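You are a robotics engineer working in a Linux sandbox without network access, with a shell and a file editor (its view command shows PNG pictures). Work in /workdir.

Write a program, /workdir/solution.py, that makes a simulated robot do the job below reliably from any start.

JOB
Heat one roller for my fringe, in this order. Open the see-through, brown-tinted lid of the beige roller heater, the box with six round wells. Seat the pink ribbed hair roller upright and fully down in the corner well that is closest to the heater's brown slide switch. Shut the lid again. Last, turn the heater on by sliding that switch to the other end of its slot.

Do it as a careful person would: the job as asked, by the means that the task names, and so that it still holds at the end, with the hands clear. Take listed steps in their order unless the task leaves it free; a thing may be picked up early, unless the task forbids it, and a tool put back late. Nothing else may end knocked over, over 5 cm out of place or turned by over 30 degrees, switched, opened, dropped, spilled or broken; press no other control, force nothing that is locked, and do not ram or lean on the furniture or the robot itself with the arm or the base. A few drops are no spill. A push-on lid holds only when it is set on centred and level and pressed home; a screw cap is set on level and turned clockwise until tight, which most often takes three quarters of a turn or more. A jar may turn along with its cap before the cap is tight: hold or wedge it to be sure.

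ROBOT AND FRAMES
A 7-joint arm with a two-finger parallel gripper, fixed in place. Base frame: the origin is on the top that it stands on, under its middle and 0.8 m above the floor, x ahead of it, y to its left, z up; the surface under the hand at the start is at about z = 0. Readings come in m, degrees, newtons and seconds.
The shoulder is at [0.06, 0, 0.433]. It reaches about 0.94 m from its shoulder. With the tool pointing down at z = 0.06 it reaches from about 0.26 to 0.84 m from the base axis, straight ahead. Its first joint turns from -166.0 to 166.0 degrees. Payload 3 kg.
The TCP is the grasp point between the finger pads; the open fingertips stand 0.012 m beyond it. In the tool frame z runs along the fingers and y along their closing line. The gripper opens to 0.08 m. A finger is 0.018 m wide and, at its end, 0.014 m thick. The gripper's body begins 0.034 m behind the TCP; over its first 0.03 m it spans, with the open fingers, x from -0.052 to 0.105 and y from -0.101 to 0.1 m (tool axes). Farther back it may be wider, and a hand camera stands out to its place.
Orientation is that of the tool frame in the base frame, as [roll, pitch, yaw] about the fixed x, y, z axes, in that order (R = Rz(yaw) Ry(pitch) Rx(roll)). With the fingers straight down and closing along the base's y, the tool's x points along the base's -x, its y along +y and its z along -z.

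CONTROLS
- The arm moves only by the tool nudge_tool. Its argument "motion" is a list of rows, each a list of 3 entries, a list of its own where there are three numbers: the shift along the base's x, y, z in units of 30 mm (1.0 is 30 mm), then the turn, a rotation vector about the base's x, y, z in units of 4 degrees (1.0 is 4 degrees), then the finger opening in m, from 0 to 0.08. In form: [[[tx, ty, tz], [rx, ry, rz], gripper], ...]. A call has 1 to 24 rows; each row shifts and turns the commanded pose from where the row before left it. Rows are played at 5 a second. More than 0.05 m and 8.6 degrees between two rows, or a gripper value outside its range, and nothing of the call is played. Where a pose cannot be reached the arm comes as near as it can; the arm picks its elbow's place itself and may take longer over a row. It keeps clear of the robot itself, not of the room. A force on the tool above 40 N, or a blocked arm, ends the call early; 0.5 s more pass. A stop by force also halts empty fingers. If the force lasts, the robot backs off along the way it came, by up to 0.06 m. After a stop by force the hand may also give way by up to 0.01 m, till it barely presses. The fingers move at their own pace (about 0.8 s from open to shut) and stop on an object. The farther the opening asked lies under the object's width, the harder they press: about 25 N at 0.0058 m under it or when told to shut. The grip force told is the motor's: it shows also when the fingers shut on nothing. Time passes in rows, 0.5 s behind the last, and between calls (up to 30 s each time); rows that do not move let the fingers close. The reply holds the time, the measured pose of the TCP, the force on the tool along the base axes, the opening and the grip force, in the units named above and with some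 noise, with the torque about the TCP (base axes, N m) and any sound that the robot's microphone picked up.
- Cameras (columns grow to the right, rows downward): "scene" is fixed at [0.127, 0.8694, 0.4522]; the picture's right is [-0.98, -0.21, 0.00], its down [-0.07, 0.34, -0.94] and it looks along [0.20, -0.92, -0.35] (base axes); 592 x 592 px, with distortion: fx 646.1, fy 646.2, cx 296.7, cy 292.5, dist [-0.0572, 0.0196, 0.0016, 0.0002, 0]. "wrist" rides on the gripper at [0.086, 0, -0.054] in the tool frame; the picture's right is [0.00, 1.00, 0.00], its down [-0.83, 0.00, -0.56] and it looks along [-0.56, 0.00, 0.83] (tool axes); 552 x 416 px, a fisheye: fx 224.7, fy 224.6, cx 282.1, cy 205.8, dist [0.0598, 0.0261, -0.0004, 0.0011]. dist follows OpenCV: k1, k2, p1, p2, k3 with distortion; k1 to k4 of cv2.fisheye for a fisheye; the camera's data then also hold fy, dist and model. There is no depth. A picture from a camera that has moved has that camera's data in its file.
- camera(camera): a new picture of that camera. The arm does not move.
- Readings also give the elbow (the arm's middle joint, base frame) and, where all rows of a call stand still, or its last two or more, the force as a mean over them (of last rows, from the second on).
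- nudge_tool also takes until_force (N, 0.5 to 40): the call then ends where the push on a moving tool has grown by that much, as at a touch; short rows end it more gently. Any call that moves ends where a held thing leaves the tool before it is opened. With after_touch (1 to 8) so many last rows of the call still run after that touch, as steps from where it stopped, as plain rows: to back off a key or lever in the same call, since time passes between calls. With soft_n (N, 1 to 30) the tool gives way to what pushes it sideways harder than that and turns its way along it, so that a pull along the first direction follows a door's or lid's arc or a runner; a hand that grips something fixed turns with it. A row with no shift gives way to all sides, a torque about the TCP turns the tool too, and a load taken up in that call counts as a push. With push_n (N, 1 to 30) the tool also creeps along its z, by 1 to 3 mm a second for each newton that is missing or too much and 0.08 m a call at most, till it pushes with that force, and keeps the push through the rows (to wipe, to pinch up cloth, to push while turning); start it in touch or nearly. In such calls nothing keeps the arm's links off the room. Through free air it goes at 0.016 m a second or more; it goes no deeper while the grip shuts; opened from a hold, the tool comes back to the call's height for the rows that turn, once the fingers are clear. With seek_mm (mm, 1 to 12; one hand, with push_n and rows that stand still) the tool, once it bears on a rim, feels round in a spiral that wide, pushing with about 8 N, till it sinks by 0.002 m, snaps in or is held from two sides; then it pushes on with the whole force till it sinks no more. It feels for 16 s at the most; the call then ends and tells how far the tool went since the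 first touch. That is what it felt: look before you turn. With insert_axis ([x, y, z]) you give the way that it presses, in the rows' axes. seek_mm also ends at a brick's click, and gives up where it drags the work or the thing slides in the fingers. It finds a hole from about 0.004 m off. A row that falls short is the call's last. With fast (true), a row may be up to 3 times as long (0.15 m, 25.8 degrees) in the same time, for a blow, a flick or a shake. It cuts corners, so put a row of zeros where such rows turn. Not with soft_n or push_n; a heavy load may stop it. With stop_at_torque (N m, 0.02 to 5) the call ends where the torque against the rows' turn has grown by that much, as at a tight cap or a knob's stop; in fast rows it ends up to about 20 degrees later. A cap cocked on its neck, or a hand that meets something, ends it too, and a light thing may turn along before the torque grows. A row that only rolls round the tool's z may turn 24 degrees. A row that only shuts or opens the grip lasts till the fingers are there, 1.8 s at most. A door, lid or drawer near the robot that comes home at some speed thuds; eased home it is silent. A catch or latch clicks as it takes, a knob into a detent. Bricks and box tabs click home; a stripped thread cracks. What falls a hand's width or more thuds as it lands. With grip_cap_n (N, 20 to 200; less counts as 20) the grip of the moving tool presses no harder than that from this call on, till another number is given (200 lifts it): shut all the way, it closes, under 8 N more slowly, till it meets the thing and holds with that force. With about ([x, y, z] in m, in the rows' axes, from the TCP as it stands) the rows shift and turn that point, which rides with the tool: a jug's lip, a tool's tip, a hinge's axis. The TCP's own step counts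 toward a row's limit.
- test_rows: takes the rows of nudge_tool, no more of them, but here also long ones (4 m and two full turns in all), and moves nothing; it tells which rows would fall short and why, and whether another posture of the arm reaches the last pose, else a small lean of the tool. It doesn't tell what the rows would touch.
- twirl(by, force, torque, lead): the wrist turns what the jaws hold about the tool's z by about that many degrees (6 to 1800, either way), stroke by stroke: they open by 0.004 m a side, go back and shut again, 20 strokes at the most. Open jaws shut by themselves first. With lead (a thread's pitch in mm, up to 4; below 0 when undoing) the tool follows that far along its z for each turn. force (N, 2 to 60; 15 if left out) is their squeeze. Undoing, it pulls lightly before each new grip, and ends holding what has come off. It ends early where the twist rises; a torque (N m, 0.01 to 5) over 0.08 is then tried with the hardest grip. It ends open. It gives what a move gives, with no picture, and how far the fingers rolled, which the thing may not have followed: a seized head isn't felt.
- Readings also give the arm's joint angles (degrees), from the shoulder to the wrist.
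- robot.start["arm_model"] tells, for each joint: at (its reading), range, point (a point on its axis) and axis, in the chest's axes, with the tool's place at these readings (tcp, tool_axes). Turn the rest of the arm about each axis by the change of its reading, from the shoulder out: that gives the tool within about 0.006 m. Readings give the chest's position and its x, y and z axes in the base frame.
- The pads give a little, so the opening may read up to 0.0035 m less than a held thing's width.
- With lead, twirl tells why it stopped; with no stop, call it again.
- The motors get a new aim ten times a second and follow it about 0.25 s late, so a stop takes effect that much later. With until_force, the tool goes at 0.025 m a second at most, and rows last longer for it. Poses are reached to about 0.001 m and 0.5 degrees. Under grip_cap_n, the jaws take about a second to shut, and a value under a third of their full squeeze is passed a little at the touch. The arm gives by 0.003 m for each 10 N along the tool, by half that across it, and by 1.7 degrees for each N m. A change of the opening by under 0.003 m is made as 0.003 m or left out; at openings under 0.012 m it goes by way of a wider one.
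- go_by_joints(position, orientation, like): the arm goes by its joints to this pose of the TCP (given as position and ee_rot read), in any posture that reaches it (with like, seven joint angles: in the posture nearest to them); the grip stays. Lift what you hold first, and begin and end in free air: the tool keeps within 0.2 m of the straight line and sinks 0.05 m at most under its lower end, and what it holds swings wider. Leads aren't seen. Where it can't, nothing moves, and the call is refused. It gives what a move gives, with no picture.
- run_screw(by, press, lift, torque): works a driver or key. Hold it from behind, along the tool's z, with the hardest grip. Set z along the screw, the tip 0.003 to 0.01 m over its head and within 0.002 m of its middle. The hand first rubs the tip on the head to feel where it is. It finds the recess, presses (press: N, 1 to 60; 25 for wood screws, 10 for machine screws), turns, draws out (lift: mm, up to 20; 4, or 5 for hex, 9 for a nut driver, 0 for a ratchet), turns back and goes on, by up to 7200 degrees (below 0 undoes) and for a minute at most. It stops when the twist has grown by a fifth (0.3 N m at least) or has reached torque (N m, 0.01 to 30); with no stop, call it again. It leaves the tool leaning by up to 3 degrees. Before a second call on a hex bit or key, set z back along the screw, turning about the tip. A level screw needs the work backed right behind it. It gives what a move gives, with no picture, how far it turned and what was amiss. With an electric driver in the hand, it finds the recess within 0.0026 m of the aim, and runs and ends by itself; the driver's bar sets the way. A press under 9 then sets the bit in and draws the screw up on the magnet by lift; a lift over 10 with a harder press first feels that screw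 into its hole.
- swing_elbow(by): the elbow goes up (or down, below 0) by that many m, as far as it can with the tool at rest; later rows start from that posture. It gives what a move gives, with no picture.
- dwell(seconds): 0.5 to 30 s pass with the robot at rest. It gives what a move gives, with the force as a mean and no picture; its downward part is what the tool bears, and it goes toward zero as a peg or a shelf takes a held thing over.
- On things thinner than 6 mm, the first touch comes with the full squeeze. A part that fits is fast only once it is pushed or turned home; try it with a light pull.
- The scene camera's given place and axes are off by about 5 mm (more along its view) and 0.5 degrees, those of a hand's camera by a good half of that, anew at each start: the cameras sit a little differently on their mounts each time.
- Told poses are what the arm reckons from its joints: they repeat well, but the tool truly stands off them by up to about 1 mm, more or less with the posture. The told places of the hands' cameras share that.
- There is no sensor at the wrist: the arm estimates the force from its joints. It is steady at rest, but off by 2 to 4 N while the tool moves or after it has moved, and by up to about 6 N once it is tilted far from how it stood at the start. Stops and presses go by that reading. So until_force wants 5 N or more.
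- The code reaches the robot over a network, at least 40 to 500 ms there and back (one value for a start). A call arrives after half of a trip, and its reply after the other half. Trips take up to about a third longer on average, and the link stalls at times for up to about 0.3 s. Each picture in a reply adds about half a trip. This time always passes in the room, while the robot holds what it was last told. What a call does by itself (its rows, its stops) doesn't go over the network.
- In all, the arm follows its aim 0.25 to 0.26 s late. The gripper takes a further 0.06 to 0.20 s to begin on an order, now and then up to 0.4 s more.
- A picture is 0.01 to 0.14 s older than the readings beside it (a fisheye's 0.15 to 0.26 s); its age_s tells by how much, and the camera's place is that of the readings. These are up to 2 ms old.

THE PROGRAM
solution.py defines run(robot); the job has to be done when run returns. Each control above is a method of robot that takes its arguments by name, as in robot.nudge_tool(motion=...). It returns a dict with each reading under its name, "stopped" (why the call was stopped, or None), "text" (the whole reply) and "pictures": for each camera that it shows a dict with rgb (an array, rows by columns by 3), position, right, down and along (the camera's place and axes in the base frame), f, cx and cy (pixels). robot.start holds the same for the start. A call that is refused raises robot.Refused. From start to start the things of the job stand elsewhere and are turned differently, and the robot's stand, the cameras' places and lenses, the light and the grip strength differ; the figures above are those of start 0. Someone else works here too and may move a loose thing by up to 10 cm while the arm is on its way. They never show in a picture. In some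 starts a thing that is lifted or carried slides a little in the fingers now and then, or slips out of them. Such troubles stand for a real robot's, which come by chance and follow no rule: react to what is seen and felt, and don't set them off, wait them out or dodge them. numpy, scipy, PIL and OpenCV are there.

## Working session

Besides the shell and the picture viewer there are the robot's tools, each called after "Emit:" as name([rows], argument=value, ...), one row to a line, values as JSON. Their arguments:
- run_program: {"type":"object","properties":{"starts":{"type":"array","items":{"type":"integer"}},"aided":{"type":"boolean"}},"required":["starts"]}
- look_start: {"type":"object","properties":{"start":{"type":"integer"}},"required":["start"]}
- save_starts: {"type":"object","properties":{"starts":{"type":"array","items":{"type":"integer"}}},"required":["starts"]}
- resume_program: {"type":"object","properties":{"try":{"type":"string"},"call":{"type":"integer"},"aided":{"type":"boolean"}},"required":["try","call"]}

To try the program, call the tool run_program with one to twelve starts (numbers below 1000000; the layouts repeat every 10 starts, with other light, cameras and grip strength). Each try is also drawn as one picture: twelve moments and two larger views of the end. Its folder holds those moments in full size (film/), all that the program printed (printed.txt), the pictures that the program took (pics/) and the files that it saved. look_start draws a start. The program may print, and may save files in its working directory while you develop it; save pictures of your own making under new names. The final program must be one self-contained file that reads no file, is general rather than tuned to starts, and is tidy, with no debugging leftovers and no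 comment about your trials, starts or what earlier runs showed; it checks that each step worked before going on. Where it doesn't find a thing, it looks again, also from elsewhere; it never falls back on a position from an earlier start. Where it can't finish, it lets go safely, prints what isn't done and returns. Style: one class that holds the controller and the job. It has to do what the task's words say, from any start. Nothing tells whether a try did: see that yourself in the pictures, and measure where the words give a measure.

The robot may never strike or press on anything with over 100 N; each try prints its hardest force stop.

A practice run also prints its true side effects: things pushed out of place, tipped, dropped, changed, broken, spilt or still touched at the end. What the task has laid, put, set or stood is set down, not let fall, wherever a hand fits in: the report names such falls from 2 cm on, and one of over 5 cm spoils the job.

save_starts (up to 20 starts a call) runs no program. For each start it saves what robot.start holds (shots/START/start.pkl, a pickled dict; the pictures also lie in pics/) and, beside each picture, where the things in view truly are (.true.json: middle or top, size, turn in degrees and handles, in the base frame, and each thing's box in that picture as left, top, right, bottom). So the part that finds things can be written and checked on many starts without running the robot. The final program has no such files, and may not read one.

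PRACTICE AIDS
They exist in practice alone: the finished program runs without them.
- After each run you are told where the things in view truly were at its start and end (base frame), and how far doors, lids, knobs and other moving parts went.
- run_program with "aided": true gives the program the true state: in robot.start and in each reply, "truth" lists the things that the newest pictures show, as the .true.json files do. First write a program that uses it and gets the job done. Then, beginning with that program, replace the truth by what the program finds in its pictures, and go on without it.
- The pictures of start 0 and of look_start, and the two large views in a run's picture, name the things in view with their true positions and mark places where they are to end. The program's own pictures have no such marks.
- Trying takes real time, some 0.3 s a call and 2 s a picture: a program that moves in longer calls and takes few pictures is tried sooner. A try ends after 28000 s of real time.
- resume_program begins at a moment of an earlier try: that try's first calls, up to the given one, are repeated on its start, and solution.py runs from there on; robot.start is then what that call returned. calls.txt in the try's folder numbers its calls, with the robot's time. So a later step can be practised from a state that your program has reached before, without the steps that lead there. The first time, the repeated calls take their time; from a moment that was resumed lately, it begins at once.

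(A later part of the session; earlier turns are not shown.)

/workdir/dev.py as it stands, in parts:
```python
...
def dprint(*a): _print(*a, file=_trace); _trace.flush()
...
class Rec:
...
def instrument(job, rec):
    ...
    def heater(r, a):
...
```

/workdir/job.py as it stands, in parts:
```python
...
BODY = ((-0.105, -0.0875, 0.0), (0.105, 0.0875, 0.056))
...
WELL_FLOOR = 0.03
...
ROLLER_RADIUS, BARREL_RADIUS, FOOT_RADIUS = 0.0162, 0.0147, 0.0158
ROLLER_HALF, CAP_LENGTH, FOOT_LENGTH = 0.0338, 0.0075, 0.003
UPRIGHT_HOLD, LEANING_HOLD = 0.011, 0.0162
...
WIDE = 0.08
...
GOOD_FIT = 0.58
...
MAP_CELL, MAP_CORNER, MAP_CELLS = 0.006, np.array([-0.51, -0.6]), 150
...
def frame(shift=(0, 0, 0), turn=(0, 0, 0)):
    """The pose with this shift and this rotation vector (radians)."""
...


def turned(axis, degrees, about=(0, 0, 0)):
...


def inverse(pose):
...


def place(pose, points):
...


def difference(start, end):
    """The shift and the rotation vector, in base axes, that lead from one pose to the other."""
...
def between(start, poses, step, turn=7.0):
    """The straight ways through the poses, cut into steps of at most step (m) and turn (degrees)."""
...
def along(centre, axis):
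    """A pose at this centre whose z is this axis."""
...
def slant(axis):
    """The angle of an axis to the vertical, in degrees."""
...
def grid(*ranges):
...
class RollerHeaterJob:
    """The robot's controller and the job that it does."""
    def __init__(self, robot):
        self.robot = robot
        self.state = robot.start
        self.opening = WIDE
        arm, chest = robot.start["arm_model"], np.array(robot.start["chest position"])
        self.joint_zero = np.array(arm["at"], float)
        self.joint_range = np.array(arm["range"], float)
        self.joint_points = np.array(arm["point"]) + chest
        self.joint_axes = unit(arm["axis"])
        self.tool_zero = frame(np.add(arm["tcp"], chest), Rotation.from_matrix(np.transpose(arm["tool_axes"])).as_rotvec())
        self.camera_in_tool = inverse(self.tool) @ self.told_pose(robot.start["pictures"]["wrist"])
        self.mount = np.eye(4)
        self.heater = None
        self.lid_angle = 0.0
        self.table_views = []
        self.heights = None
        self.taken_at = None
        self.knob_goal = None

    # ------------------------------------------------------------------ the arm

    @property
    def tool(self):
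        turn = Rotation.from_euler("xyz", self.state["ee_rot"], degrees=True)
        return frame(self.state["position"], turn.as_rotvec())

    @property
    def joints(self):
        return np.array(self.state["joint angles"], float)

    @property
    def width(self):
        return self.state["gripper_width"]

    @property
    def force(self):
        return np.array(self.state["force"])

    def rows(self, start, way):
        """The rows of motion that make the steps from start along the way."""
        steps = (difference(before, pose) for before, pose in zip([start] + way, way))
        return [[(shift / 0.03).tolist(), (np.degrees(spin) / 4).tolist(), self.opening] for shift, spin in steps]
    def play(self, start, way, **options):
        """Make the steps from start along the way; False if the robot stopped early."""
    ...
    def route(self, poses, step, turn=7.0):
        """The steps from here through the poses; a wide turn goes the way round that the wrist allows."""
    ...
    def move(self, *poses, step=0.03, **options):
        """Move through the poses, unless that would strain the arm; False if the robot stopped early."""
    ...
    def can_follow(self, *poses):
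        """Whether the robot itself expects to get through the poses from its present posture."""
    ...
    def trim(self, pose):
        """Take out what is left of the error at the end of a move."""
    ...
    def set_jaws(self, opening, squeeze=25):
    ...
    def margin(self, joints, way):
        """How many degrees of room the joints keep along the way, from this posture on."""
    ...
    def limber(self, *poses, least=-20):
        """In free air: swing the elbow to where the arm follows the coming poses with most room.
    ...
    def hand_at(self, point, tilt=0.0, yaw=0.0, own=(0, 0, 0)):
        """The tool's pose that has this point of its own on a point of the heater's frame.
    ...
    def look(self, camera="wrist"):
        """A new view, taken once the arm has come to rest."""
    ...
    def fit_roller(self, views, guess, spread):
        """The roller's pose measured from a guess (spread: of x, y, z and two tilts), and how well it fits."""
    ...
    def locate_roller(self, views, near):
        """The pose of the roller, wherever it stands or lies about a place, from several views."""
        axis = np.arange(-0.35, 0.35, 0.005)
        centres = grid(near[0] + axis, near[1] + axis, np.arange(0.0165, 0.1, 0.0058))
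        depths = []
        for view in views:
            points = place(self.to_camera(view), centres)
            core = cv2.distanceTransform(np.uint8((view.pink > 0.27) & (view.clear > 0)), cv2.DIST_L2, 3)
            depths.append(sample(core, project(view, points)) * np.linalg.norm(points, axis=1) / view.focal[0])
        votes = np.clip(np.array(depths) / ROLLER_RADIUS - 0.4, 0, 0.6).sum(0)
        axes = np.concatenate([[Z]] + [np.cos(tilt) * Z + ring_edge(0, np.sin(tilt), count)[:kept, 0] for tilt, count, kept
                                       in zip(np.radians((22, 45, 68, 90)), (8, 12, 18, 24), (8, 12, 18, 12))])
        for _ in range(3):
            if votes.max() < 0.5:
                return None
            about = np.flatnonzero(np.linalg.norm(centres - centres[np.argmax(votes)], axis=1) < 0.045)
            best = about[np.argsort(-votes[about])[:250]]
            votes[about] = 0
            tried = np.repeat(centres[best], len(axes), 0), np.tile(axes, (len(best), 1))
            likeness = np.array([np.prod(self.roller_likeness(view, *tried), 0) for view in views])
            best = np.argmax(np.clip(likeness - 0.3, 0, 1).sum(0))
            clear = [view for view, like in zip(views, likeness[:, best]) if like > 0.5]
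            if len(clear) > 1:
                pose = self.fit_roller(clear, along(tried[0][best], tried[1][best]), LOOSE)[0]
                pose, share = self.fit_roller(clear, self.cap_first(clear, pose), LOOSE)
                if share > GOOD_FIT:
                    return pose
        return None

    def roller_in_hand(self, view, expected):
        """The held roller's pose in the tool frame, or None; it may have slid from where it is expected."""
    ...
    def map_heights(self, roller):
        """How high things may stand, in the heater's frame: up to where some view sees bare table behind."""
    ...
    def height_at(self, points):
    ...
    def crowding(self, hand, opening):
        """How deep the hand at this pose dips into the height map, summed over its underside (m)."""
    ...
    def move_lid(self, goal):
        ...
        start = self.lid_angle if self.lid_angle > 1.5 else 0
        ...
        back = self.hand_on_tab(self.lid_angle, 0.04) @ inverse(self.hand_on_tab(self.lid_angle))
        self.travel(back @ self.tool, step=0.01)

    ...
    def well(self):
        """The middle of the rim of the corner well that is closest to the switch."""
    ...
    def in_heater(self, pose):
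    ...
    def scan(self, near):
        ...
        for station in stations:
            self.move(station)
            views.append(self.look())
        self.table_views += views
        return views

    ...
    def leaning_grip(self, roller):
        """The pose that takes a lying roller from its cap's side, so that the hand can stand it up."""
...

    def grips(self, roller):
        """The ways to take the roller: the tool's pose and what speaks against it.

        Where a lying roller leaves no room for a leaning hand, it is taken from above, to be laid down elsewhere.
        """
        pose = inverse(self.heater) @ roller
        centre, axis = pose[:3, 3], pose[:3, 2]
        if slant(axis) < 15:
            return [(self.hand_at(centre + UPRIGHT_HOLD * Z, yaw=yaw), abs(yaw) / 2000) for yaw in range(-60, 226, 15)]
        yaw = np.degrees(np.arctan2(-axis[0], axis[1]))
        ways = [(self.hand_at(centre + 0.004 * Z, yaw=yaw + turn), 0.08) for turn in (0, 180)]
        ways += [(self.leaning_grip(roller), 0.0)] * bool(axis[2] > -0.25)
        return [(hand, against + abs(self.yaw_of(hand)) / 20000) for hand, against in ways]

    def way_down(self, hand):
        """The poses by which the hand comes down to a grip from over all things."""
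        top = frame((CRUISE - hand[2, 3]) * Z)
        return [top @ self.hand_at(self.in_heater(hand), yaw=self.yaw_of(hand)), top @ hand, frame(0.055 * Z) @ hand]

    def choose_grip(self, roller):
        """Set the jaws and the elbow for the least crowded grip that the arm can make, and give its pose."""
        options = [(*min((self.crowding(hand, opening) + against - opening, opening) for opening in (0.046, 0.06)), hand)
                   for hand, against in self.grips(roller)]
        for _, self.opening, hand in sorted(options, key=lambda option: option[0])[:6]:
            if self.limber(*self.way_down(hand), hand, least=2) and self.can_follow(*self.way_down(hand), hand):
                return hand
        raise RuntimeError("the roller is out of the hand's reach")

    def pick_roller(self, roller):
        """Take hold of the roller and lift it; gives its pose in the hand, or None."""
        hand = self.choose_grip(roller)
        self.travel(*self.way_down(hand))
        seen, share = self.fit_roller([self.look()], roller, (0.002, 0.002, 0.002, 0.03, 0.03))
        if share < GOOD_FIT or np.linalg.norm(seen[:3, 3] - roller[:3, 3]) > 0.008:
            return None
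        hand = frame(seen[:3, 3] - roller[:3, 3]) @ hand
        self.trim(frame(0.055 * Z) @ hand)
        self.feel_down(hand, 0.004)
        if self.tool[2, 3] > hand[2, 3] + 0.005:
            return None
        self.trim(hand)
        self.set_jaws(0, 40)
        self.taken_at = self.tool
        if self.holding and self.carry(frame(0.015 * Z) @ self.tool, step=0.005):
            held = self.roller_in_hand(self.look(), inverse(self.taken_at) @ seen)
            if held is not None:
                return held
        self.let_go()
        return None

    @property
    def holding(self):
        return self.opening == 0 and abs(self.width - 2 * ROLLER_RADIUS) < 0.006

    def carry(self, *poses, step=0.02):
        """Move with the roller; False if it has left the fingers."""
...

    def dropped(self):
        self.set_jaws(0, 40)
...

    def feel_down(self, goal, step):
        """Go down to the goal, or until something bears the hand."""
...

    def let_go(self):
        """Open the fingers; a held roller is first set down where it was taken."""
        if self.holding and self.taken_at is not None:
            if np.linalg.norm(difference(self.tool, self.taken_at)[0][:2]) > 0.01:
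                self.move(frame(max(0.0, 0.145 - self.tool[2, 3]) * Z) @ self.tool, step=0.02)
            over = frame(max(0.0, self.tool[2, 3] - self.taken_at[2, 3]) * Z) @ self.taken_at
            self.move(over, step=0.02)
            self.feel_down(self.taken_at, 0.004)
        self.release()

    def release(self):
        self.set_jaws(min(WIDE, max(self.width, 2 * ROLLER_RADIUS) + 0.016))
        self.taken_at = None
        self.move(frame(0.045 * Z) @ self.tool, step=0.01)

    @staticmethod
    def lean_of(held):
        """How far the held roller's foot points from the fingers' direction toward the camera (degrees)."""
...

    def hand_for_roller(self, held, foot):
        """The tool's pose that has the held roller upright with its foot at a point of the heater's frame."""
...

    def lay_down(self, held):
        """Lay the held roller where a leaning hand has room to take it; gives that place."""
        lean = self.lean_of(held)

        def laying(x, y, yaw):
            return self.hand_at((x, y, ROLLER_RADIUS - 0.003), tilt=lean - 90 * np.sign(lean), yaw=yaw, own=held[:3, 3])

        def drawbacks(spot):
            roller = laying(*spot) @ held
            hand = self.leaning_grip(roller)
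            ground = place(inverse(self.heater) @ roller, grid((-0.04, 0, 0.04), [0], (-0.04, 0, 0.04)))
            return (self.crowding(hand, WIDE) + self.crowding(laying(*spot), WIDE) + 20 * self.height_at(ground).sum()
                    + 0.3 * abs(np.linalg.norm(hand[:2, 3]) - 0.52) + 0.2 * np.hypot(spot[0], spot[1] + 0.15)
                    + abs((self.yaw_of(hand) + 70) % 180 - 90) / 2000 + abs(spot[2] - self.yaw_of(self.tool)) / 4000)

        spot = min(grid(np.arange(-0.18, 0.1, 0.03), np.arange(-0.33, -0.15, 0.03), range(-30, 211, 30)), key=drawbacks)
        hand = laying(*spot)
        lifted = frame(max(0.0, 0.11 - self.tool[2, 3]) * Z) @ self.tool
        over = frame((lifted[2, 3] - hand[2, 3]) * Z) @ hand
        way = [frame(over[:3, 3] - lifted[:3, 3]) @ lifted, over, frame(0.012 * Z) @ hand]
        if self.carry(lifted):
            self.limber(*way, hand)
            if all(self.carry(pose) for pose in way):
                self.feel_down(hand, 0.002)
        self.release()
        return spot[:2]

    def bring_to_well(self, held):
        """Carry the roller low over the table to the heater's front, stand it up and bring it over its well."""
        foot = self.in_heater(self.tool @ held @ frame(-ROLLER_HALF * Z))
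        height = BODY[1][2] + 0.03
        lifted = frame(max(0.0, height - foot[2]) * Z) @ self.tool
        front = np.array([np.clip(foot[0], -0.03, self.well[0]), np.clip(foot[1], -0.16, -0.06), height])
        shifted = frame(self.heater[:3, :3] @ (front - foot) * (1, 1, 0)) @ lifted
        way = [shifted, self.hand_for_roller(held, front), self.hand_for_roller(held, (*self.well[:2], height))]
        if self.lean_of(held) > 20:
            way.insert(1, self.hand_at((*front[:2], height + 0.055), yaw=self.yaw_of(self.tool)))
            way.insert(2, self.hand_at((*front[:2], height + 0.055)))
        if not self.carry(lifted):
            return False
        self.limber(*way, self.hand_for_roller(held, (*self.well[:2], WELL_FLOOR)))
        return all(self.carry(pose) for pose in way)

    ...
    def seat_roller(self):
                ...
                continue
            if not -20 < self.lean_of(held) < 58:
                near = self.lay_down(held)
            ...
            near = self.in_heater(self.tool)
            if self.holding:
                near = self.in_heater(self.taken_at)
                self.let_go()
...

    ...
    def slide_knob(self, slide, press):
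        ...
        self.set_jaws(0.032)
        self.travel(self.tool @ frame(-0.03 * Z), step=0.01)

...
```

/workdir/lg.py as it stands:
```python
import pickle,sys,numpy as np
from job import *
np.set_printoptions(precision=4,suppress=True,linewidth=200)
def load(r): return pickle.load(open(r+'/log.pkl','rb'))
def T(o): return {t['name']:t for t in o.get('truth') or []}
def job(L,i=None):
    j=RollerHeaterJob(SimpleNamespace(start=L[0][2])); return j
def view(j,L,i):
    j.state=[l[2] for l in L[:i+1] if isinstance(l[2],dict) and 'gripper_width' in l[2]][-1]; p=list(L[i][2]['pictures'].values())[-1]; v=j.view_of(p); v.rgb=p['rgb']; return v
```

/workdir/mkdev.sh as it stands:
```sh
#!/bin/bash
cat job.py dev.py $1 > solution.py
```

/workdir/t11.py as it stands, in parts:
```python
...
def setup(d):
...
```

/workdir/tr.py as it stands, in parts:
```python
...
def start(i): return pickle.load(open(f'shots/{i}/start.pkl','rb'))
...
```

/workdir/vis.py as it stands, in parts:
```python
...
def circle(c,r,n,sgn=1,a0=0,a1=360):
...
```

```bash
cd /workdir && cat > t14.py <<'E'
from lg import *
import glob
for d in sorted(glob.glob('runs/0*')):
    try: L=load(d)
    except Exception: continue
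    prev=None;n=0
    for i,(name,k,o) in enumerate(L):
        if name=='go_by_joints':
            n+=1
            if not isinstance(o,dict): print(d,i,'from',np.round(prev['joint angles']).astype(int),'like',np.round(k['like']).astype(int),np.round(k['position'],3),o[1][:150])
        if isinstance(o,dict) and 'joint angles' in o: prev=o
        if isinstance(o,dict) and "robot's body" in o.get('text','') and name=='nudge_tool' and not getattr(load,'s',None)==d:
            load.s=d; print('   BODY',d,i,np.round(o['joint angles']).astype(int),o['position'])
    if n>2: print(d,'go_by_joints calls',n)
E
python t14.py
```

```text
runs/007_start1 go_by_joints calls 7
runs/008_start1 go_by_joints calls 8
runs/008_start4 go_by_joints calls 6
runs/009_start0 go_by_joints calls 8
runs/009_start2 go_by_joints calls 9
   BODY runs/009_start3 47 [138  54 -84 128  63  65 118] [0.3266, 0.4469, 0.2749]
runs/009_start3 go_by_joints calls 10
runs/009_start5 go_by_joints calls 8
runs/009_start6 go_by_joints calls 8
runs/009_start7 go_by_joints calls 8
runs/009_start8 go_by_joints calls 9
runs/009_start9 go_by_joints calls 9
runs/010_start10 go_by_joints calls 8
runs/010_start11 go_by_joints calls 7
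runs/010_start12 go_by_joints calls 9
   BODY runs/010_start13 45 [138  54 -84 128  63  65 119] [0.3278, 0.4471, 0.2746]
runs/010_start13 go_by_joints calls 9
runs/010_start14 go_by_joints calls 5
runs/010_start15 go_by_joints calls 8
runs/010_start16 go_by_joints calls 9
runs/010_start17 11 from [-15 -32  58 153  35  52  60] like [-27 -47  68 151  50  62  49] [0.355 0.256 0.331] it found no way there; nothing moved
   BODY runs/010_start17 12 [  9 -62  44 174  42  66  52] [0.2428, 0.1807, 0.3305]
runs/010_start17 20 from [  9 -62  44 174  42  66  52] like [-10 -84  61 171  60  88  37] [0.243 0.181 0.33 ] it found no way there; nothing moved
runs/010_start17 23 from [  8 -62  44 174  42  66  34] like [ -5 -75  56 172  55  80  24] [0.246 0.177 0.33 ] it found no way there; nothing moved
runs/010_start17 go_by_joints calls 6
runs/010_start18 go_by_joints calls 8
runs/010_start19 go_by_joints calls 7
runs/011_start20 go_by_joints calls 8
runs/011_start21 go_by_joints calls 6
runs/011_start22 go_by_joints calls 10
runs/011_start24 109 from [-51 -49 120 140  78  42  52] like [-43 -62 112 139  86  55  50] [0.295 0.369 0.13 ] it found no way there; nothing moved
runs/011_start24 119 from [-36 -15 120 134  21  40 -96] like [ -23  -27  106  133   38   46 -108] [0.116 0.506 0.275] it found no way there; nothing moved
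runs/011_start24 go_by_joints calls 13
runs/012_start24 169 from [-62 -47 142 128  -8  43 -43] like [-49 -56 132 128  13  44 -58] [0.246 0.397 0.088] it found no way there; nothing moved
   BODY runs/012_start24 174 [-49 -43 125 141   8  33 116] [0.282, 0.358, 0.1402]
runs/012_start24 go_by_joints calls 8
runs/012_start25 94 from [ -3 -14  63 153  24  36  84] like [-19 -30  80 150  46  45  68] [0.287 0.345 0.276] it found no way there; nothing moved
runs/012_start25 227 from [-51 -59 134 117  10  50 -55] like [-45 -65 129 117  20  52 -63] [0.229 0.455 0.086] it found no way there; nothing moved
   BODY runs/012_start25 232 [-49 -44 126 140   5  35 118] [0.2831, 0.3628, 0.1414]
runs/012_start25 go_by_joints calls 19
runs/012_start26 go_by_joints calls 9
runs/012_start27 go_by_joints calls 35
```

```bash
cd /workdir && cat > t15.py <<'E'
from t11 import *
import sys
def hm(d,idx,c,ax):
    L,j=setup(d); j.table_views=[view(j,L,i) for i in idx]
    j.map_heights(along(c,ax))
    im=np.clip(j.heights/0.08,0,1)**0.5*255
    im=cv2.applyColorMap(np.uint8(im.T[::-1]),cv2.COLORMAP_JET); im=cv2.resize(im,None,fx=4,fy=4,interpolation=cv2.INTER_NEAREST)
    p=(j.in_heater(along(c,ax))[:2]-MAP_CORNER)/MAP_CELL*4; cv2.circle(im,(int(p[0]),600-int(p[1])),6,(255,255,255),2)
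    return im,j.table_views
L=load('runs/012_start25'); cams=[i for i,l in enumerate(L) if l[0]=='camera']; print(cams)
a,V=hm('runs/012_start25',[c for c in cams if 60<c<108],(0.26,0.386,0.016),(-0.54,0.84,0))
w=cv2.resize(V[-2].rgb[...,::-1],(796,600))
cv2.imwrite('v/hm.png',np.hstack([a,w]))
E
python t15.py
```

```text
[2, 4, 7, 10, 13, 16, 39, 46, 49, 52, 55, 61, 64, 67, 70, 76, 84, 97, 100, 103, 106, 111, 120, 131, 134, 137, 140, 145, 150, 153, 156, 159, 162, 165, 168, 171, 178, 187, 201, 204, 207, 210, 215, 224]
```

View /workdir/v/hm.png

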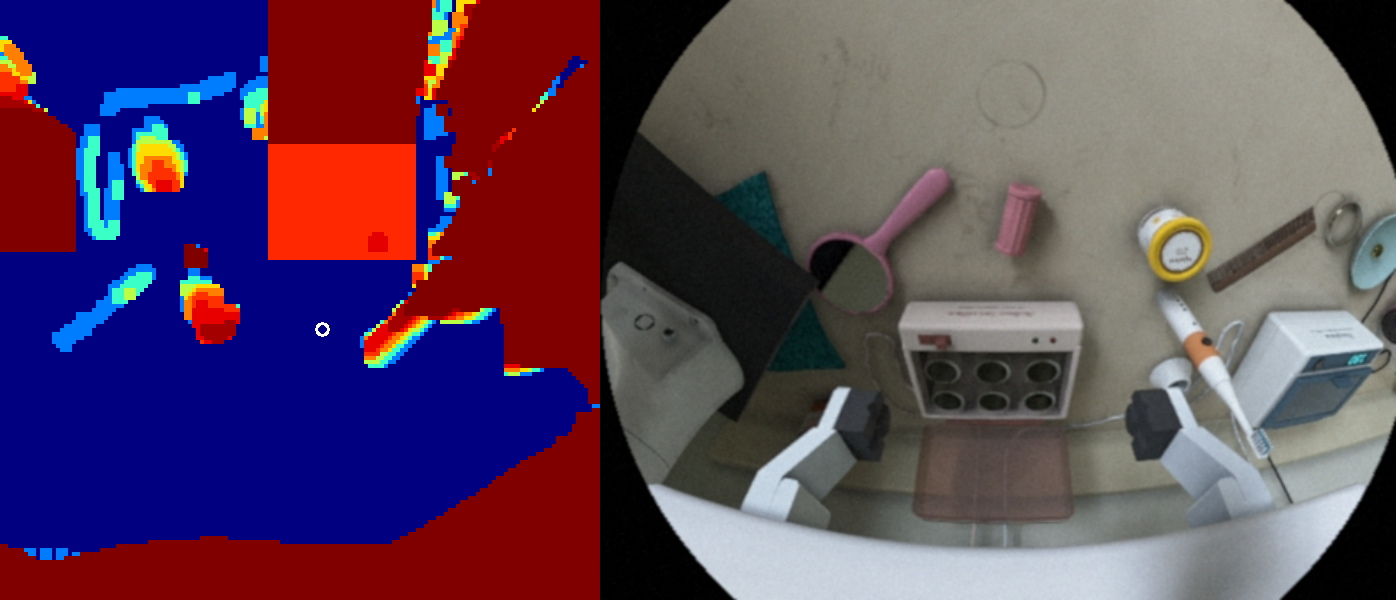

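```bash
cd /workdir && cat > p1.py <<'E'
import re
s=open('job.py').read()
def rep(a,b,n=1):
    global s
    assert s.count(a)==n,(a,s.count(a)); s=s.replace(a,b)
def repdef(name,new):
    global s
    m=re.search(r'(    @\w+\n)?    def '+name+r'\(.*?(?=\n\n    (def |@|# ---))',s,re.S); assert m,name
    s=s[:m.start()]+new.strip('\n')+s[m.end():]

rep("""        self.taken_at = None
        self.knob_goal = None
""","""        self.span = 2 * ROLLER_RADIUS
        self.taken_at = None
        self.failed_grips = []
        self.knob_goal = None
""")
repdef('travel','''
    def glide(self, *poses, step=0.03):
        """Move in free air, with the elbow swung first if the joints would run out of room."""
        if self.margin(self.joints, self.route(poses, step)) < 3:
            self.limber(*poses)
        return self.move(*poses, step=step)

    def travel(self, *poses, step=0.03):
        """Move through free air and make sure that the hand arrives."""
        for _ in range(2):
            if not self.glide(*poses, step=step):
                raise RuntimeError(f"the arm was stopped on its way ({self.state['stopped']})")
            shift, spin = difference(self.tool, poses[-1])
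            if np.linalg.norm(shift) < 0.004 and np.linalg.norm(spin) < 0.03:
                return
            poses = poses[-1:]
        raise RuntimeError("the arm does not reach a pose that it needs")
''')
repdef('yaw_of','''
    @property
    def easy_yaw(self):
        """The hand's yaw that has the camera toward the robot's base, about midway in the wrist's range."""
        base = inverse(self.heater)[:3, 3]
        return np.degrees(np.arctan2(base[0], -base[1]))

    def yaw_of(self, hand):
        """The hand's yaw in the heater's frame, in the range that the wrist covers."""
        across = self.heater[:3, :3].T @ hand[:3, 1]
        lowest = self.easy_yaw - 160
        return (np.degrees(np.arctan2(-across[1], -across[0])) - lowest) % 360 + lowest
''')
rep("""            self.move(station)
            views.append(self.look())
        self.table_views""","""            self.glide(station)
            views.append(self.look())
        self.table_views""")
repdef('grips','''
    def grips(self, roller):
        """The ways to take the roller: the tool's pose, the width that it grips and what speaks against it.

        Where a lying roller leaves no room for a leaning hand, it is taken from above,
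        by its sides or by its ends, to be laid down elsewhere.
        """
        pose = inverse(self.heater) @ roller
        centre, axis = pose[:3, 3], pose[:3, 2]
        thick, long = 2 * ROLLER_RADIUS, 2 * ROLLER_HALF
        if slant(axis) < 15:
            return [(self.hand_at(centre + UPRIGHT_HOLD * Z, yaw=yaw), thick, abs(yaw) / 2000) for yaw in range(-60, 226, 15)]
        yaw = np.degrees(np.arctan2(-axis[0], axis[1]))
        ways = [(self.hand_at(centre + shift * axis + 0.004 * Z, yaw=yaw + turn), thick, 0.06 + 2 * abs(shift))
                for turn in (0, 180) for shift in (0, -0.018, 0.018)]
        if slant(axis) > 80:
            ways += [(self.hand_at(centre + 0.004 * Z, yaw=yaw + turn), long, 0.12) for turn in (90, 270)]
        if axis[2] > -0.25:
            ways.append((self.leaning_grip(roller), thick, 0.0))
        return [(hand, span, against + abs(self.yaw_of(hand) - self.easy_yaw) / 10000) for hand, span, against in ways]
''')
repdef('choose_grip','''
    def choose_grip(self, roller):
        """Set the jaws and the elbow for the least crowded grip that the arm can make, and give its pose."""
        options = []
        for hand, span, against in self.grips(roller):
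            against += sum(np.allclose(hand[:3, 3], other[:3, 3], atol=0.008) and np.allclose(hand, other, atol=0.3)
                           for other in self.failed_grips)
            cost, opening = min((self.crowding(hand, opening) + span - opening, opening)
                                for opening in (min(span + gap, WIDE) for gap in (0.014, 0.028)))
            options.append((cost + against, hand, span, opening))
        for _, hand, self.span, self.opening in sorted(options, key=lambda option: option[0])[:9]:
            if self.limber(*self.way_down(hand), hand, least=2) and self.can_follow(*self.way_down(hand), hand):
                return hand
        raise RuntimeError("the roller is out of the hand's reach")
''')
repdef('pick_roller','''
    def pick_roller(self, roller):
        """Take hold of the roller and lift it; gives its pose in the hand, or None."""
        hand = self.choose_grip(roller)
        self.travel(*self.way_down(hand))
        seen, share = self.fit_roller([self.look()], roller, (0.002, 0.002, 0.002, 0.03, 0.03))
        if share < GOOD_FIT or np.linalg.norm(seen[:3, 3] - roller[:3, 3]) > 0.008:
            self.failed_grips.append(hand)
            return None
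        hand = frame(seen[:3, 3] - roller[:3, 3]) @ hand
        self.trim(frame(0.055 * Z) @ hand)
        self.feel_down(hand, 0.004)
        if self.tool[2, 3] < hand[2, 3] + 0.005:
            self.trim(hand)
            self.set_jaws(0, 40)
            self.taken_at = self.tool
        if not self.holding:
            self.failed_grips.append(hand)
        elif self.carry(frame(0.015 * Z) @ self.tool, step=0.005):
            held = inverse(self.taken_at) @ seen
            if self.can_stand(held):
                held = self.roller_in_hand(self.look(), held)
            if held is not None:
                return held
        self.let_go()
        return None
''')
rep("return self.opening == 0 and abs(self.width - 2 * ROLLER_RADIUS) < 0.006","return self.taken_at is not None and abs(self.width - self.span) < 0.006")
rep("""        for _ in range(3):
            self.move(*poses, step=step)
            if not self.holding""","""        for _ in range(3):
            self.glide(*poses, step=step)
            if not self.holding""")
repdef('let_go','''
    def let_go(self):
        """Open the fingers; a held roller is first set down, where it was taken if the arm gets there."""
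        if self.holding:
            near = np.linalg.norm(difference(self.tool, self.taken_at)[0][:2]) < 0.01
            lifted = frame(0 * Z if near else max(0.0, 0.145 - self.tool[2, 3]) * Z) @ self.tool
            over = frame((lifted[2, 3] - self.taken_at[2, 3]) * Z) @ self.taken_at
            if not near and self.limber(lifted, over, self.taken_at, least=0):
                self.move(lifted, over, step=0.02)
            self.feel_down(frame((self.taken_at[2, 3] - self.tool[2, 3]) * Z) @ self.tool, 0.004)
        self.release()
''')
repdef('release','''
    def release(self):
        self.set_jaws(max(self.opening, min(WIDE, self.span + 0.016)))
        self.taken_at = None
        self.move(frame(0.045 * Z) @ self.tool, step=0.01)
''')
rep('''    def hand_for_roller(self, held, foot):''','''    def can_stand(self, held):
        """Whether the roller is held so that the hand can stand it in a well."""
        return abs(held[1, 2]) < 0.3 and -20 < self.lean_of(held) < 58

    def hand_for_roller(self, held, foot):''')
repdef('lay_down','''
    def lay_down(self, held):
        """Lay the held roller where a leaning hand has room to take it; gives that place."""
        level = turned(X, -90) @ turned(Z, 90 - np.degrees(np.arctan2(held[2, 1], held[2, 0])))

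        def lying(x, y, yaw):
            return self.heater @ frame((x, y, ROLLER_RADIUS - 0.003)) @ turned(Z, yaw) @ level

        def drawbacks(spot):
            roller = lying(*spot)
            laying, taking = roller @ inverse(held), self.leaning_grip(roller)
            ground = spot * (1, 1, 0) + grid((-0.04, 0, 0.04), (-0.04, 0, 0.04), [0])
            return (self.crowding(taking, WIDE) + self.crowding(laying, WIDE) + 20 * self.height_at(ground).sum()
                    + 0.3 * abs(np.linalg.norm(roller[:2, 3]) - 0.52) + 0.2 * np.hypot(spot[0], spot[1] + 0.15)
                    + abs(self.yaw_of(taking) - self.easy_yaw / 2) / 1000 + abs(self.yaw_of(laying) - self.easy_yaw) / 4000)

        spot = min(grid(np.arange(-0.18, 0.1, 0.03), np.arange(-0.33, -0.15, 0.03), range(0, 360, 30)), key=drawbacks)
        hand = lying(*spot) @ inverse(held)
        lifted = frame(max(0.0, 0.11 - self.tool[2, 3]) * Z) @ self.tool
        over = frame((lifted[2, 3] - hand[2, 3]) * Z) @ hand
        if self.carry_through([lifted], [frame(over[:3, 3] - lifted[:3, 3]) @ lifted, over, frame(0.012 * Z) @ hand]):
            self.feel_down(hand, 0.002)
        self.release()
        return spot[:2]
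''')
repdef('bring_to_well','''
    def bring_to_well(self, held):
        """Carry the roller to the heater's front, stand it up and bring it over its well."""
        foot = self.in_heater(self.tool @ held @ frame(-ROLLER_HALF * Z))
        height = BODY[1][2] + 0.03
        lifted = frame(max(0.0, height - foot[2]) * Z) @ self.tool
        front = np.array([np.clip(foot[0], -0.03, self.well[0]), np.clip(foot[1], -0.16, -0.06), height])
        legs = [[lifted], [frame(self.heater[:3, :3] @ (front - foot) * (1, 1, 0)) @ lifted]]
        if self.lean_of(held) > 20:
            legs[1] += [self.hand_at(front + 0.055 * Z, yaw=yaw) for yaw in (self.yaw_of(self.tool), 0)]
            legs.append([])
        legs[-1] += [self.hand_for_roller(held, point) for point in (front, (*self.well[:2], height))]
        return self.carry_through(*legs, then=[self.hand_for_roller(held, (*self.well[:2], WELL_FLOOR))])
''')
rep('''    def dropped(self):''','''    def carry_through(self, first, *legs, then=()):
        """Carry the roller along lists of poses, swinging the elbow for each after the first, and for what then follows."""
        for leg in (first, *legs):
            if leg is not first:
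                self.limber(*leg, *(then if leg is legs[-1] else ()))
            if not all(self.carry(pose) for pose in leg):
                return False
        return True

    def dropped(self):''')
rep("if not -20 < self.lean_of(held) < 58:","if not self.can_stand(held):")
rep("if self.holding and self.taken_at is not None:\n                self.let_go()","if self.holding:\n                self.let_go()")
open('job.py','w').write(s)
E
python p1.py && python -c "import job" && grep -n "holding\|taken_at" job.py
```

```text
296:        self.taken_at = None
1072:            self.taken_at = self.tool
1073:        if not self.holding:
1076:            held = inverse(self.taken_at) @ seen
1085:    def holding(self):
1086:        return self.taken_at is not None and abs(self.width - self.span) < 0.006
1092:            if not self.holding or (self.state["stopped"] and self.dropped()):
1110:        return not self.holding
1121:        if self.holding:
1122:            near = np.linalg.norm(difference(self.tool, self.taken_at)[0][:2]) < 0.01
1124:            over = frame((lifted[2, 3] - self.taken_at[2, 3]) * Z) @ self.taken_at
1125:            if not near and self.limber(lifted, over, self.taken_at, least=0):
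1127:            self.feel_down(frame((self.taken_at[2, 3] - self.tool[2, 3]) * Z) @ self.tool, 0.004)
1132:        self.taken_at = None
1210:            if not self.holding or self.in_heater(self.tool @ held @ frame(-ROLLER_HALF * Z))[2] < WELL_FLOOR + 0.011:
1243:            if self.holding:
1244:                near = self.in_heater(self.taken_at)
1293:            if self.holding:
```

```bash
cd /workdir && sed -n '1,8p' p1.py > ed.py && cat > p2.py <<'E'
exec(open('ed.py').read())
rep("return self.taken_at is not None and abs(self.width - self.span) < 0.006","return self.opening == 0 and self.taken_at is not None and abs(self.width - self.span) < 0.006")
rep("""self.dropped()):
                return False""","""self.dropped()):
                self.taken_at = None
                return False""")
repdef('carry_through','''
    def carry_along(self, *poses, then=()):
        """Carry the roller from pose to pose, with the elbow set for the rest of the way and for what then follows."""
        for index, pose in enumerate(poses):
            self.limber(*poses[index:], *then)
            if not self.carry(pose):
                return False
        return True
''')
repdef('release','''
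    def release(self):
        if self.opening == 0:
            self.set_jaws(min(WIDE, max(self.width, self.span) + 0.016))
        self.taken_at = None
        self.move(frame(0.045 * Z) @ self.tool, step=0.01)
''')
rep("""        if self.carry_through([lifted], [frame(over[:3, 3] - lifted[:3, 3]) @ lifted, over, frame(0.012 * Z) @ hand]):
""","""        shifted = frame(over[:3, 3] - lifted[:3, 3]) @ lifted
        if self.carry(lifted) and self.carry_along(shifted, over, frame(0.012 * Z) @ hand, then=[hand]):
""")
repdef('bring_to_well','''
    def bring_to_well(self, held):
        """Carry the roller to the heater's front, stand it up and bring it over its well."""
        foot = self.in_heater(self.tool @ held @ frame(-ROLLER_HALF * Z))
        height = BODY[1][2] + 0.03
        lifted = frame(max(0.0, height - foot[2]) * Z) @ self.tool
        front = np.array([np.clip(foot[0], -0.03, self.well[0]), np.clip(foot[1], -0.16, -0.06), height])
        way = [frame(self.heater[:3, :3] @ (front - foot) * (1, 1, 0)) @ lifted]
        if self.lean_of(held) > 20:
            way += [self.hand_at(front + 0.055 * Z, yaw=yaw) for yaw in (self.yaw_of(self.tool), 0)]
        way += [self.hand_for_roller(held, point) for point in (front, (*self.well[:2], height))]
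        seated = self.hand_for_roller(held, (*self.well[:2], WELL_FLOOR))
        return self.carry(lifted) and self.carry_along(*way, then=[seated])
''')
rep("""            lifted = frame(0 * Z if near else max(0.0, 0.145 - self.tool[2, 3]) * Z) @ self.tool
""","""            lifted = frame(max(0.0, 0.145 - self.tool[2, 3]) * Z) @ self.tool
""")
# withdrawals from the tab and the knob are not in free air
rep("self.travel(back @ self.tool, step=0.01)","self.move(back @ self.tool, step=0.01)")
rep("self.travel(self.tool @ frame(-0.03 * Z), step=0.01)","self.move(self.tool @ frame(-0.03 * Z), step=0.01)")
open('job.py','w').write(s)
E
cat ed.py; python p2.py && python -c "import job"
cat > drop.py <<'E'

# dev only: let the roller fall at a chosen point of the carry, to exercise the recovery
def run(robot):
    rec = Rec(robot); job = RollerHeaterJob(rec); rec.job = job; instrument(job, rec)
    n = [0]; c0 = job.carry
    rng = np.random.default_rng(int(robot.start['pictures']['wrist']['rgb'].sum()))
    when = WHEN[rng.integers(len(WHEN))]
    def carry(*poses, **kw):
        n[0] += 1
        if n[0] == when:
            dprint('DROP at carry', n[0])
            way = between(job.tool, poses[-1:], 0.02); k = max(1, int(len(way) * rng.uniform(0.05, 0.9))); start = job.tool
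            job.play(start, way[:k]); job.opening = 0.05
            job.play(job.tool, [frame((*rng.normal(0, 0.012, 2), 0)) @ job.tool] * 2); job.opening = 0; job.play(job.tool, [job.tool] * 2)
            job.taken_at = None
            return False
        return c0(*poses, **kw)
    job.carry = carry
    try: job.run()
    except Exception: traceback.print_exc(file=__import__('sys').stdout)
    finally: pickle.dump(rec.log, open('log.pkl', 'wb'))
WHEN = [3, 3, 5]
E
./mkdev.sh drop.py
```

```text
import re
s=open('job.py').read()
def rep(a,b,n=1):
    global s
    assert s.count(a)==n,(a,s.count(a)); s=s.replace(a,b)
def repdef(name,new):
    global s
    m=re.search(r'(    @\w+\n)?    def '+name+r'\(.*?(?=\n\n    (def |@|# ---))',s,re.S); assert m,name
```

```bash
cd /workdir && sed -n '1,9p' p1.py > ed.py && tail -1 ed.py && cat > p2b.py <<'E'
exec(open('ed.py').read())
src=open('p2.py').read().replace("exec(open('ed.py').read())","")
rep=lambda *a,**k:None
exec(src)
E
python p2b.py && python -c "import job" && grep -n "carry_through\|carry_along" job.py && ./mkdev.sh drop.py && sed -n '/def let_go/,/def lean_of/p' job.py
```

```text
    s=s[:m.start()]+new.strip('\n')+s[m.end():]
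1100:    def carry_along(self, *poses, then=()):
1169:        if self.carry(lifted) and self.carry_along(shifted, over, frame(0.012 * Z) @ hand, then=[hand]):
1185:        return self.carry(lifted) and self.carry_along(*way, then=[seated])
    def let_go(self):
        """Open the fingers; a held roller is first set down, where it was taken if the arm gets there."""
        if self.holding:
            near = np.linalg.norm(difference(self.tool, self.taken_at)[0][:2]) < 0.01
            lifted = frame(max(0.0, 0.145 - self.tool[2, 3]) * Z) @ self.tool
            over = frame((lifted[2, 3] - self.taken_at[2, 3]) * Z) @ self.taken_at
            if not near and self.limber(lifted, over, self.taken_at, least=0):
                self.move(lifted, over, step=0.02)
            self.feel_down(frame((self.taken_at[2, 3] - self.tool[2, 3]) * Z) @ self.tool, 0.004)
        self.release()

    def release(self):
        if self.opening == 0:
            self.set_jaws(min(WIDE, max(self.width, self.span) + 0.016))
        self.taken_at = None
        self.move(frame(0.045 * Z) @ self.tool, step=0.01)

    @staticmethod
    def lean_of(held):
```

Emit:
run_program(starts=[27,28,29,23], aided=true)

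```text
start 27: the program ran to its end; ended at 247 s after 182 calls; force stops 0; side effects: none; picture: runs/014_start27/film.png
truly, at the start (base frame, m): roller heater lid middle [0.39, 0.218, 0.097], turned to -0.0 degrees (shut 0.0, open 100.0); pink hair roller middle [0.336, 0.559, 0.035], turned 37.0 degrees; front right roller well top [0.325, 0.196, 0.03], turned -135.0 degrees; roller heater switch middle [0.291, 0.241, 0.062], slid to 0.0 (shut 0.0, open 0.018); toothbrush head middle [0.473, 0.454, 0.193], turned -135.0 degrees; hand mirror middle [0.171, 0.253, 0.006], turned -93.0 degrees
truly, at the end (base frame, m): roller heater lid middle [0.39, 0.217, 0.097], turned to -0.0 degrees (shut 0.0, open 100.0); pink hair roller middle [0.327, 0.194, 0.065], turned 6.0 degrees; front right roller well top [0.325, 0.195, 0.03], turned -135.0 degrees; roller heater switch middle [0.278, 0.227, 0.062], slid to 0.018 (shut 0.0, open 0.018); hot roller heater middle [0.377, 0.231, 0.028], turned -135.0 degrees; toothbrush head middle [0.473, 0.454, 0.193], turned -135.0 degrees; hand mirror middle [0.171, 0.253, 0.006], turned -93.0 degrees; toothbrush button middle [0.463, 0.463, 0.104], slid to -0.0 (shut 0.0, open 0.002); hot roller heater cord middle [0.386, 0.074, 0.031]; electric toothbrush middle [0.474, 0.453, 0.084], turned -135.0 degrees; hot roller heater plug middle [0.51, 0.056, 0.24], turned -135.0 degrees; lid middle [0.389, 0.495, 0.048], turned -125.0 degrees; body butter jar middle [0.389, 0.495, 0.025], turned -125.0 degrees; small spray bottle trigger middle [0.292, -0.053, 0.18], turned to -0.0 degrees (shut 0.0, open 20.0); toothbrush charger cord middle [0.629, 0.304, 0.025]; small spray bottle middle [0.279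, -0.081, 0.112], turned -115.0 degrees
truly, parts that move: roller heater lid turns from 0 (shut) to 100 (open) degrees: -0 at the start, -0 to 100 on the way, -0 at the end; roller heater switch slides from 0 (shut) to 18 (open) mm: 0 at the start, 0 to 18 on the way, 18 at the end; small spray bottle trigger turns from 0 (shut) to 20 (open) degrees: -0 at the start, -0 to -0 on the way, -0 at the end; toothbrush button slides from 0 (shut) to 2 (open) mm: -0 at the start, -0 to -0 on the way, -0 at the end; cleaner start key slides from 0 (shut) to 2 (open) mm: -0 at the start, -0 to -0 on the way, -0 at the end; jewelry cleaner lid turns from 0 (shut) to 104 (open) degrees: -0 at the start, -0 to -0 on the way, -0 at the end
Done: the roller is in its well, the lid is shut and the heater is on.

start 28: the program ran to its end; ended at 312 s after 212 calls; force stops 0; side effects: none; picture: runs/014_start28/film.png
truly, at the start (base frame, m): roller heater lid middle [0.425, 0.183, 0.097], turned to -0.0 degrees (shut 0.0, open 100.0); pink hair roller middle [0.334, 0.342, 0.035], turned -50.0 degrees; front right roller well top [0.36, 0.161, 0.03], turned -135.0 degrees; roller heater switch middle [0.326, 0.206, 0.062], slid to 0.0 (shut 0.0, open 0.018); hot roller heater plug middle [0.546, 0.02, 0.24], turned -135.0 degrees; small spray bottle trigger middle [0.328, -0.089, 0.18], turned to -0.0 degrees (shut 0.0, open 20.0); toothbrush charger plug middle [0.58, 0.054, 0.24], turned -135.0 degrees; small spray bottle middle [0.315, -0.117, 0.112], turned -115.0 degrees; hot roller heater cord middle [0.421, 0.039, 0.031]; hot roller heater middle [0.412, 0.196, 0.028], turned -135.0 degrees
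truly, at the end (base frame, m): roller heater lid middle [0.511, 0.096, 0.122], turned to 100.0 degrees (shut 0.0, open 100.0); pink hair roller middle [0.246, 0.399, 0.017], turned 63.0 degrees; front right roller well top [0.36, 0.16, 0.03], turned -135.0 degrees; roller heater switch middle [0.326, 0.206, 0.062], slid to 0.0 (shut 0.0, open 0.018); toothbrush head middle [0.508, 0.418, 0.193], turned -135.0 degrees; lid middle [0.424, 0.46, 0.048], turned -125.0 degrees; toothbrush button middle [0.498, 0.428, 0.104], slid to -0.0 (shut 0.0, open 0.002); body butter jar middle [0.424, 0.46, 0.025], turned -125.0 degrees; hand mirror middle [0.206, 0.217, 0.006], turned -93.0 degrees; electric toothbrush middle [0.509, 0.417, 0.084], turned -135.0 degrees; hot roller heater middle [0.412, 0.196, 0.028], turned -135.0 degrees
truly, parts that move: roller heater lid turns from 0 (shut) to 100 (open) degrees: -0 at the start, -0 to 100 on the way, 100 at the end; roller heater switch slides from 0 (shut) to 18 (open) mm: 0 at the start, 0 to 0 on the way, 0 at the end; small spray bottle trigger turns from 0 (shut) to 20 (open) degrees: -0 at the start, -0 to -0 on the way, -0 at the end; toothbrush button slides from 0 (shut) to 2 (open) mm: -0 at the start, -0 to -0 on the way, -0 at the end; cleaner start key slides from 0 (shut) to 2 (open) mm: -0 at the start, -0 to -0 on the way, -0 at the end; jewelry cleaner lid turns from 0 (shut) to 104 (open) degrees: -0 at the start, -0 to -0 on the way, -0 at the end
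Trouble: the arm has no room for a move.
Trouble: the arm has no room for a move.
Trouble: the arm has no room for a move.
Not done: seat the roller, shut the lid, switch the heater on, check the lid and withdraw.

start 29: the program ran to its end; ended at 228 s after 169 calls; force stops 0; side effects: none; picture: runs/014_start29/film.png
truly, at the start (base frame, m): roller heater lid middle [0.425, 0.183, 0.097], turned to -0.0 degrees (shut 0.0, open 100.0); pink hair roller middle [0.297, 0.396, 0.035], turned 75.0 degrees; front right roller well top [0.36, 0.161, 0.03], turned -135.0 degrees; roller heater switch middle [0.326, 0.206, 0.062], slid to 0.0 (shut 0.0, open 0.018); hot roller heater plug middle [0.546, 0.02, 0.24], turned -135.0 degrees; toothbrush charger plug middle [0.58, 0.054, 0.24], turned -135.0 degrees; toothbrush head middle [0.508, 0.418, 0.193], turned -135.0 degrees; small spray bottle trigger middle [0.328, -0.089, 0.18], turned to -0.0 degrees (shut 0.0, open 20.0); hot roller heater middle [0.412, 0.196, 0.028], turned -135.0 degrees; hot roller heater cord middle [0.421, 0.039, 0.031]; toothbrush button middle [0.498, 0.428, 0.104], slid to -0.0 (shut 0.0, open 0.002); electric toothbrush middle [0.509, 0.417, 0.084], turned -135.0 degrees; hand mirror middle [0.206, 0.218, 0.006], turned -93.0 degrees; small spray bottle middle [0.315, -0.117, 0.112], turned -115.0 degrees; lid middle [0.424, 0.46, 0.048], turned -125.0 degrees
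truly, at the end (base frame, m): roller heater lid middle [0.423, 0.182, 0.097], turned to -0.0 degrees (shut 0.0, open 100.0); pink hair roller middle [0.358, 0.159, 0.065], turned 76.0 degrees; front right roller well top [0.358, 0.159, 0.03], turned -135.0 degrees; roller heater switch middle [0.311, 0.191, 0.062], slid to 0.018 (shut 0.0, open 0.018); hot roller heater middle [0.41, 0.195, 0.028], turned -135.0 degrees; toothbrush head middle [0.508, 0.418, 0.193], turned -135.0 degrees; hand mirror middle [0.206, 0.218, 0.006], turned -93.0 degrees; toothbrush button middle [0.498, 0.428, 0.104], slid to -0.0 (shut 0.0, open 0.002); hot roller heater cord middle [0.421, 0.039, 0.031]; electric toothbrush middle [0.509, 0.417, 0.084], turned -135.0 degrees; hot roller heater plug middle [0.546, 0.02, 0.24], turned -135.0 degrees; lid middle [0.424, 0.46, 0.048], turned -125.0 degrees; toothbrush charger plug middle [0.58, 0.054, 0.24], turned -135.0 degrees; body butter jar middle [0.424, 0.46, 0.025], turned -125.0 degrees; small spray bottle trigger middle [0.328, -0.089, 0.18], turned to -0.0 degrees (shut 0.0, open 20.0); toothbrush charger cord middle [0.665, 0.269, 0.025]
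truly, parts that move: roller heater lid turns from 0 (shut) to 100 (open) degrees: -0 at the start, -0 to 100 on the way, -0 at the end; roller heater switch slides from 0 (shut) to 18 (open) mm: 0 at the start, 0 to 18 on the way, 18 at the end; small spray bottle trigger turns from 0 (shut) to 20 (open) degrees: -0 at the start, -0 to -0 on the way, -0 at the end; toothbrush button slides from 0 (shut) to 2 (open) mm: -0 at the start, -0 to -0 on the way, -0 at the end; cleaner start key slides from 0 (shut) to 2 (open) mm: -0 at the start, -0 to -0 on the way, -0 at the end; jewelry cleaner lid turns from 0 (shut) to 104 (open) degrees: -0 at the start, -0 to -0 on the way, -0 at the end
Done: the roller is in its well, the lid is shut and the heater is on.

start 23: the program ran to its end; ended at 285 s after 189 calls; force stops 0; side effects: none; picture: runs/014_start23/film.png
truly, at the start (base frame, m): roller heater lid middle [0.39, 0.218, 0.097], turned to -0.0 degrees (shut 0.0, open 100.0); pink hair roller middle [0.327, 0.448, 0.035], turned 111.0 degrees; front right roller well top [0.325, 0.196, 0.03], turned -135.0 degrees; roller heater switch middle [0.291, 0.241, 0.062], slid to 0.0 (shut 0.0, open 0.018); toothbrush head middle [0.473, 0.454, 0.193], turned -135.0 degrees; hot roller heater plug middle [0.51, 0.056, 0.24], turned -135.0 degrees; toothbrush charger plug middle [0.544, 0.089, 0.24], turned -135.0 degrees; hot roller heater middle [0.376, 0.232, 0.028], turned -135.0 degrees; toothbrush button middle [0.463, 0.463, 0.104], slid to -0.0 (shut 0.0, open 0.002); small spray bottle trigger middle [0.292, -0.053, 0.18], turned to -0.0 degrees (shut 0.0, open 20.0); hand mirror middle [0.171, 0.253, 0.006], turned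 -93.0 degrees; lid middle [0.389, 0.495, 0.048], turned -125.0 degrees; electric toothbrush middle [0.474, 0.453, 0.084], turned -135.0 degrees
truly, at the end (base frame, m): roller heater lid middle [0.476, 0.133, 0.122], turned to 100.0 degrees (shut 0.0, open 100.0); pink hair roller middle [0.286, 0.348, 0.035], turned -88.0 degrees; front right roller well top [0.325, 0.196, 0.03], turned -135.0 degrees; roller heater switch middle [0.29, 0.241, 0.062], slid to 0.0 (shut 0.0, open 0.018); hot roller heater middle [0.376, 0.232, 0.028], turned -135.0 degrees; lid middle [0.389, 0.495, 0.048], turned -125.0 degrees; toothbrush button middle [0.463, 0.463, 0.104], slid to -0.0 (shut 0.0, open 0.002); body butter jar middle [0.389, 0.495, 0.025], turned -125.0 degrees; toothbrush head middle [0.473, 0.454, 0.193], turned -135.0 degrees; hand mirror middle [0.171, 0.253, 0.006], turned -93.0 degrees; electric toothbrush middle [0.474, 0.453, 0.084], turned -135.0 degrees; hot roller heater cord middle [0.386, 0.074, 0.031]; toothbrush charger middle [0.615, 0.389, 0.017], turned -135.0 degrees; toothbrush charger cord middle [0.629, 0.304, 0.025]; toothbrush charger plug middle [0.544, 0.089, 0.24], turned -135.0 degrees; hot roller heater plug middle [0.51, 0.056, 0.24], turned -135.0 degrees
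truly, parts that move: roller heater lid turns from 0 (shut) to 100 (open) degrees: -0 at the start, -0 to 100 on the way, 100 at the end; roller heater switch slides from 0 (shut) to 18 (open) mm: 0 at the start, 0 to 0 on the way, 0 at the end; toothbrush button slides from 0 (shut) to 2 (open) mm: -0 at the start, -0 to -0 on the way, -0 at the end; small spray bottle trigger turns from 0 (shut) to 20 (open) degrees: -0 at the start, -0 to -0 on the way, -0 at the end; cleaner start key slides from 0 (shut) to 2 (open) mm: -0 at the start, -0 to -0 on the way, -0 at the end; jewelry cleaner lid turns from 0 (shut) to 104 (open) degrees: -0 at the start, -0 to -0 on the way, -0 at the end
Trouble: the roller could not be carried to its place.
The hand could not be drawn clear: the arm does not reach a pose that it needs.
Trouble: the arm does not reach a pose that it needs.
The hand could not be drawn clear: the arm does not reach a pose that it needs.
Trouble: the arm does not reach a pose that it needs.
The hand could not be drawn clear: the arm does not reach a pose that it needs.
Not done: seat the roller, shut the lid, switch the heater on, check the lid and withdraw.
```

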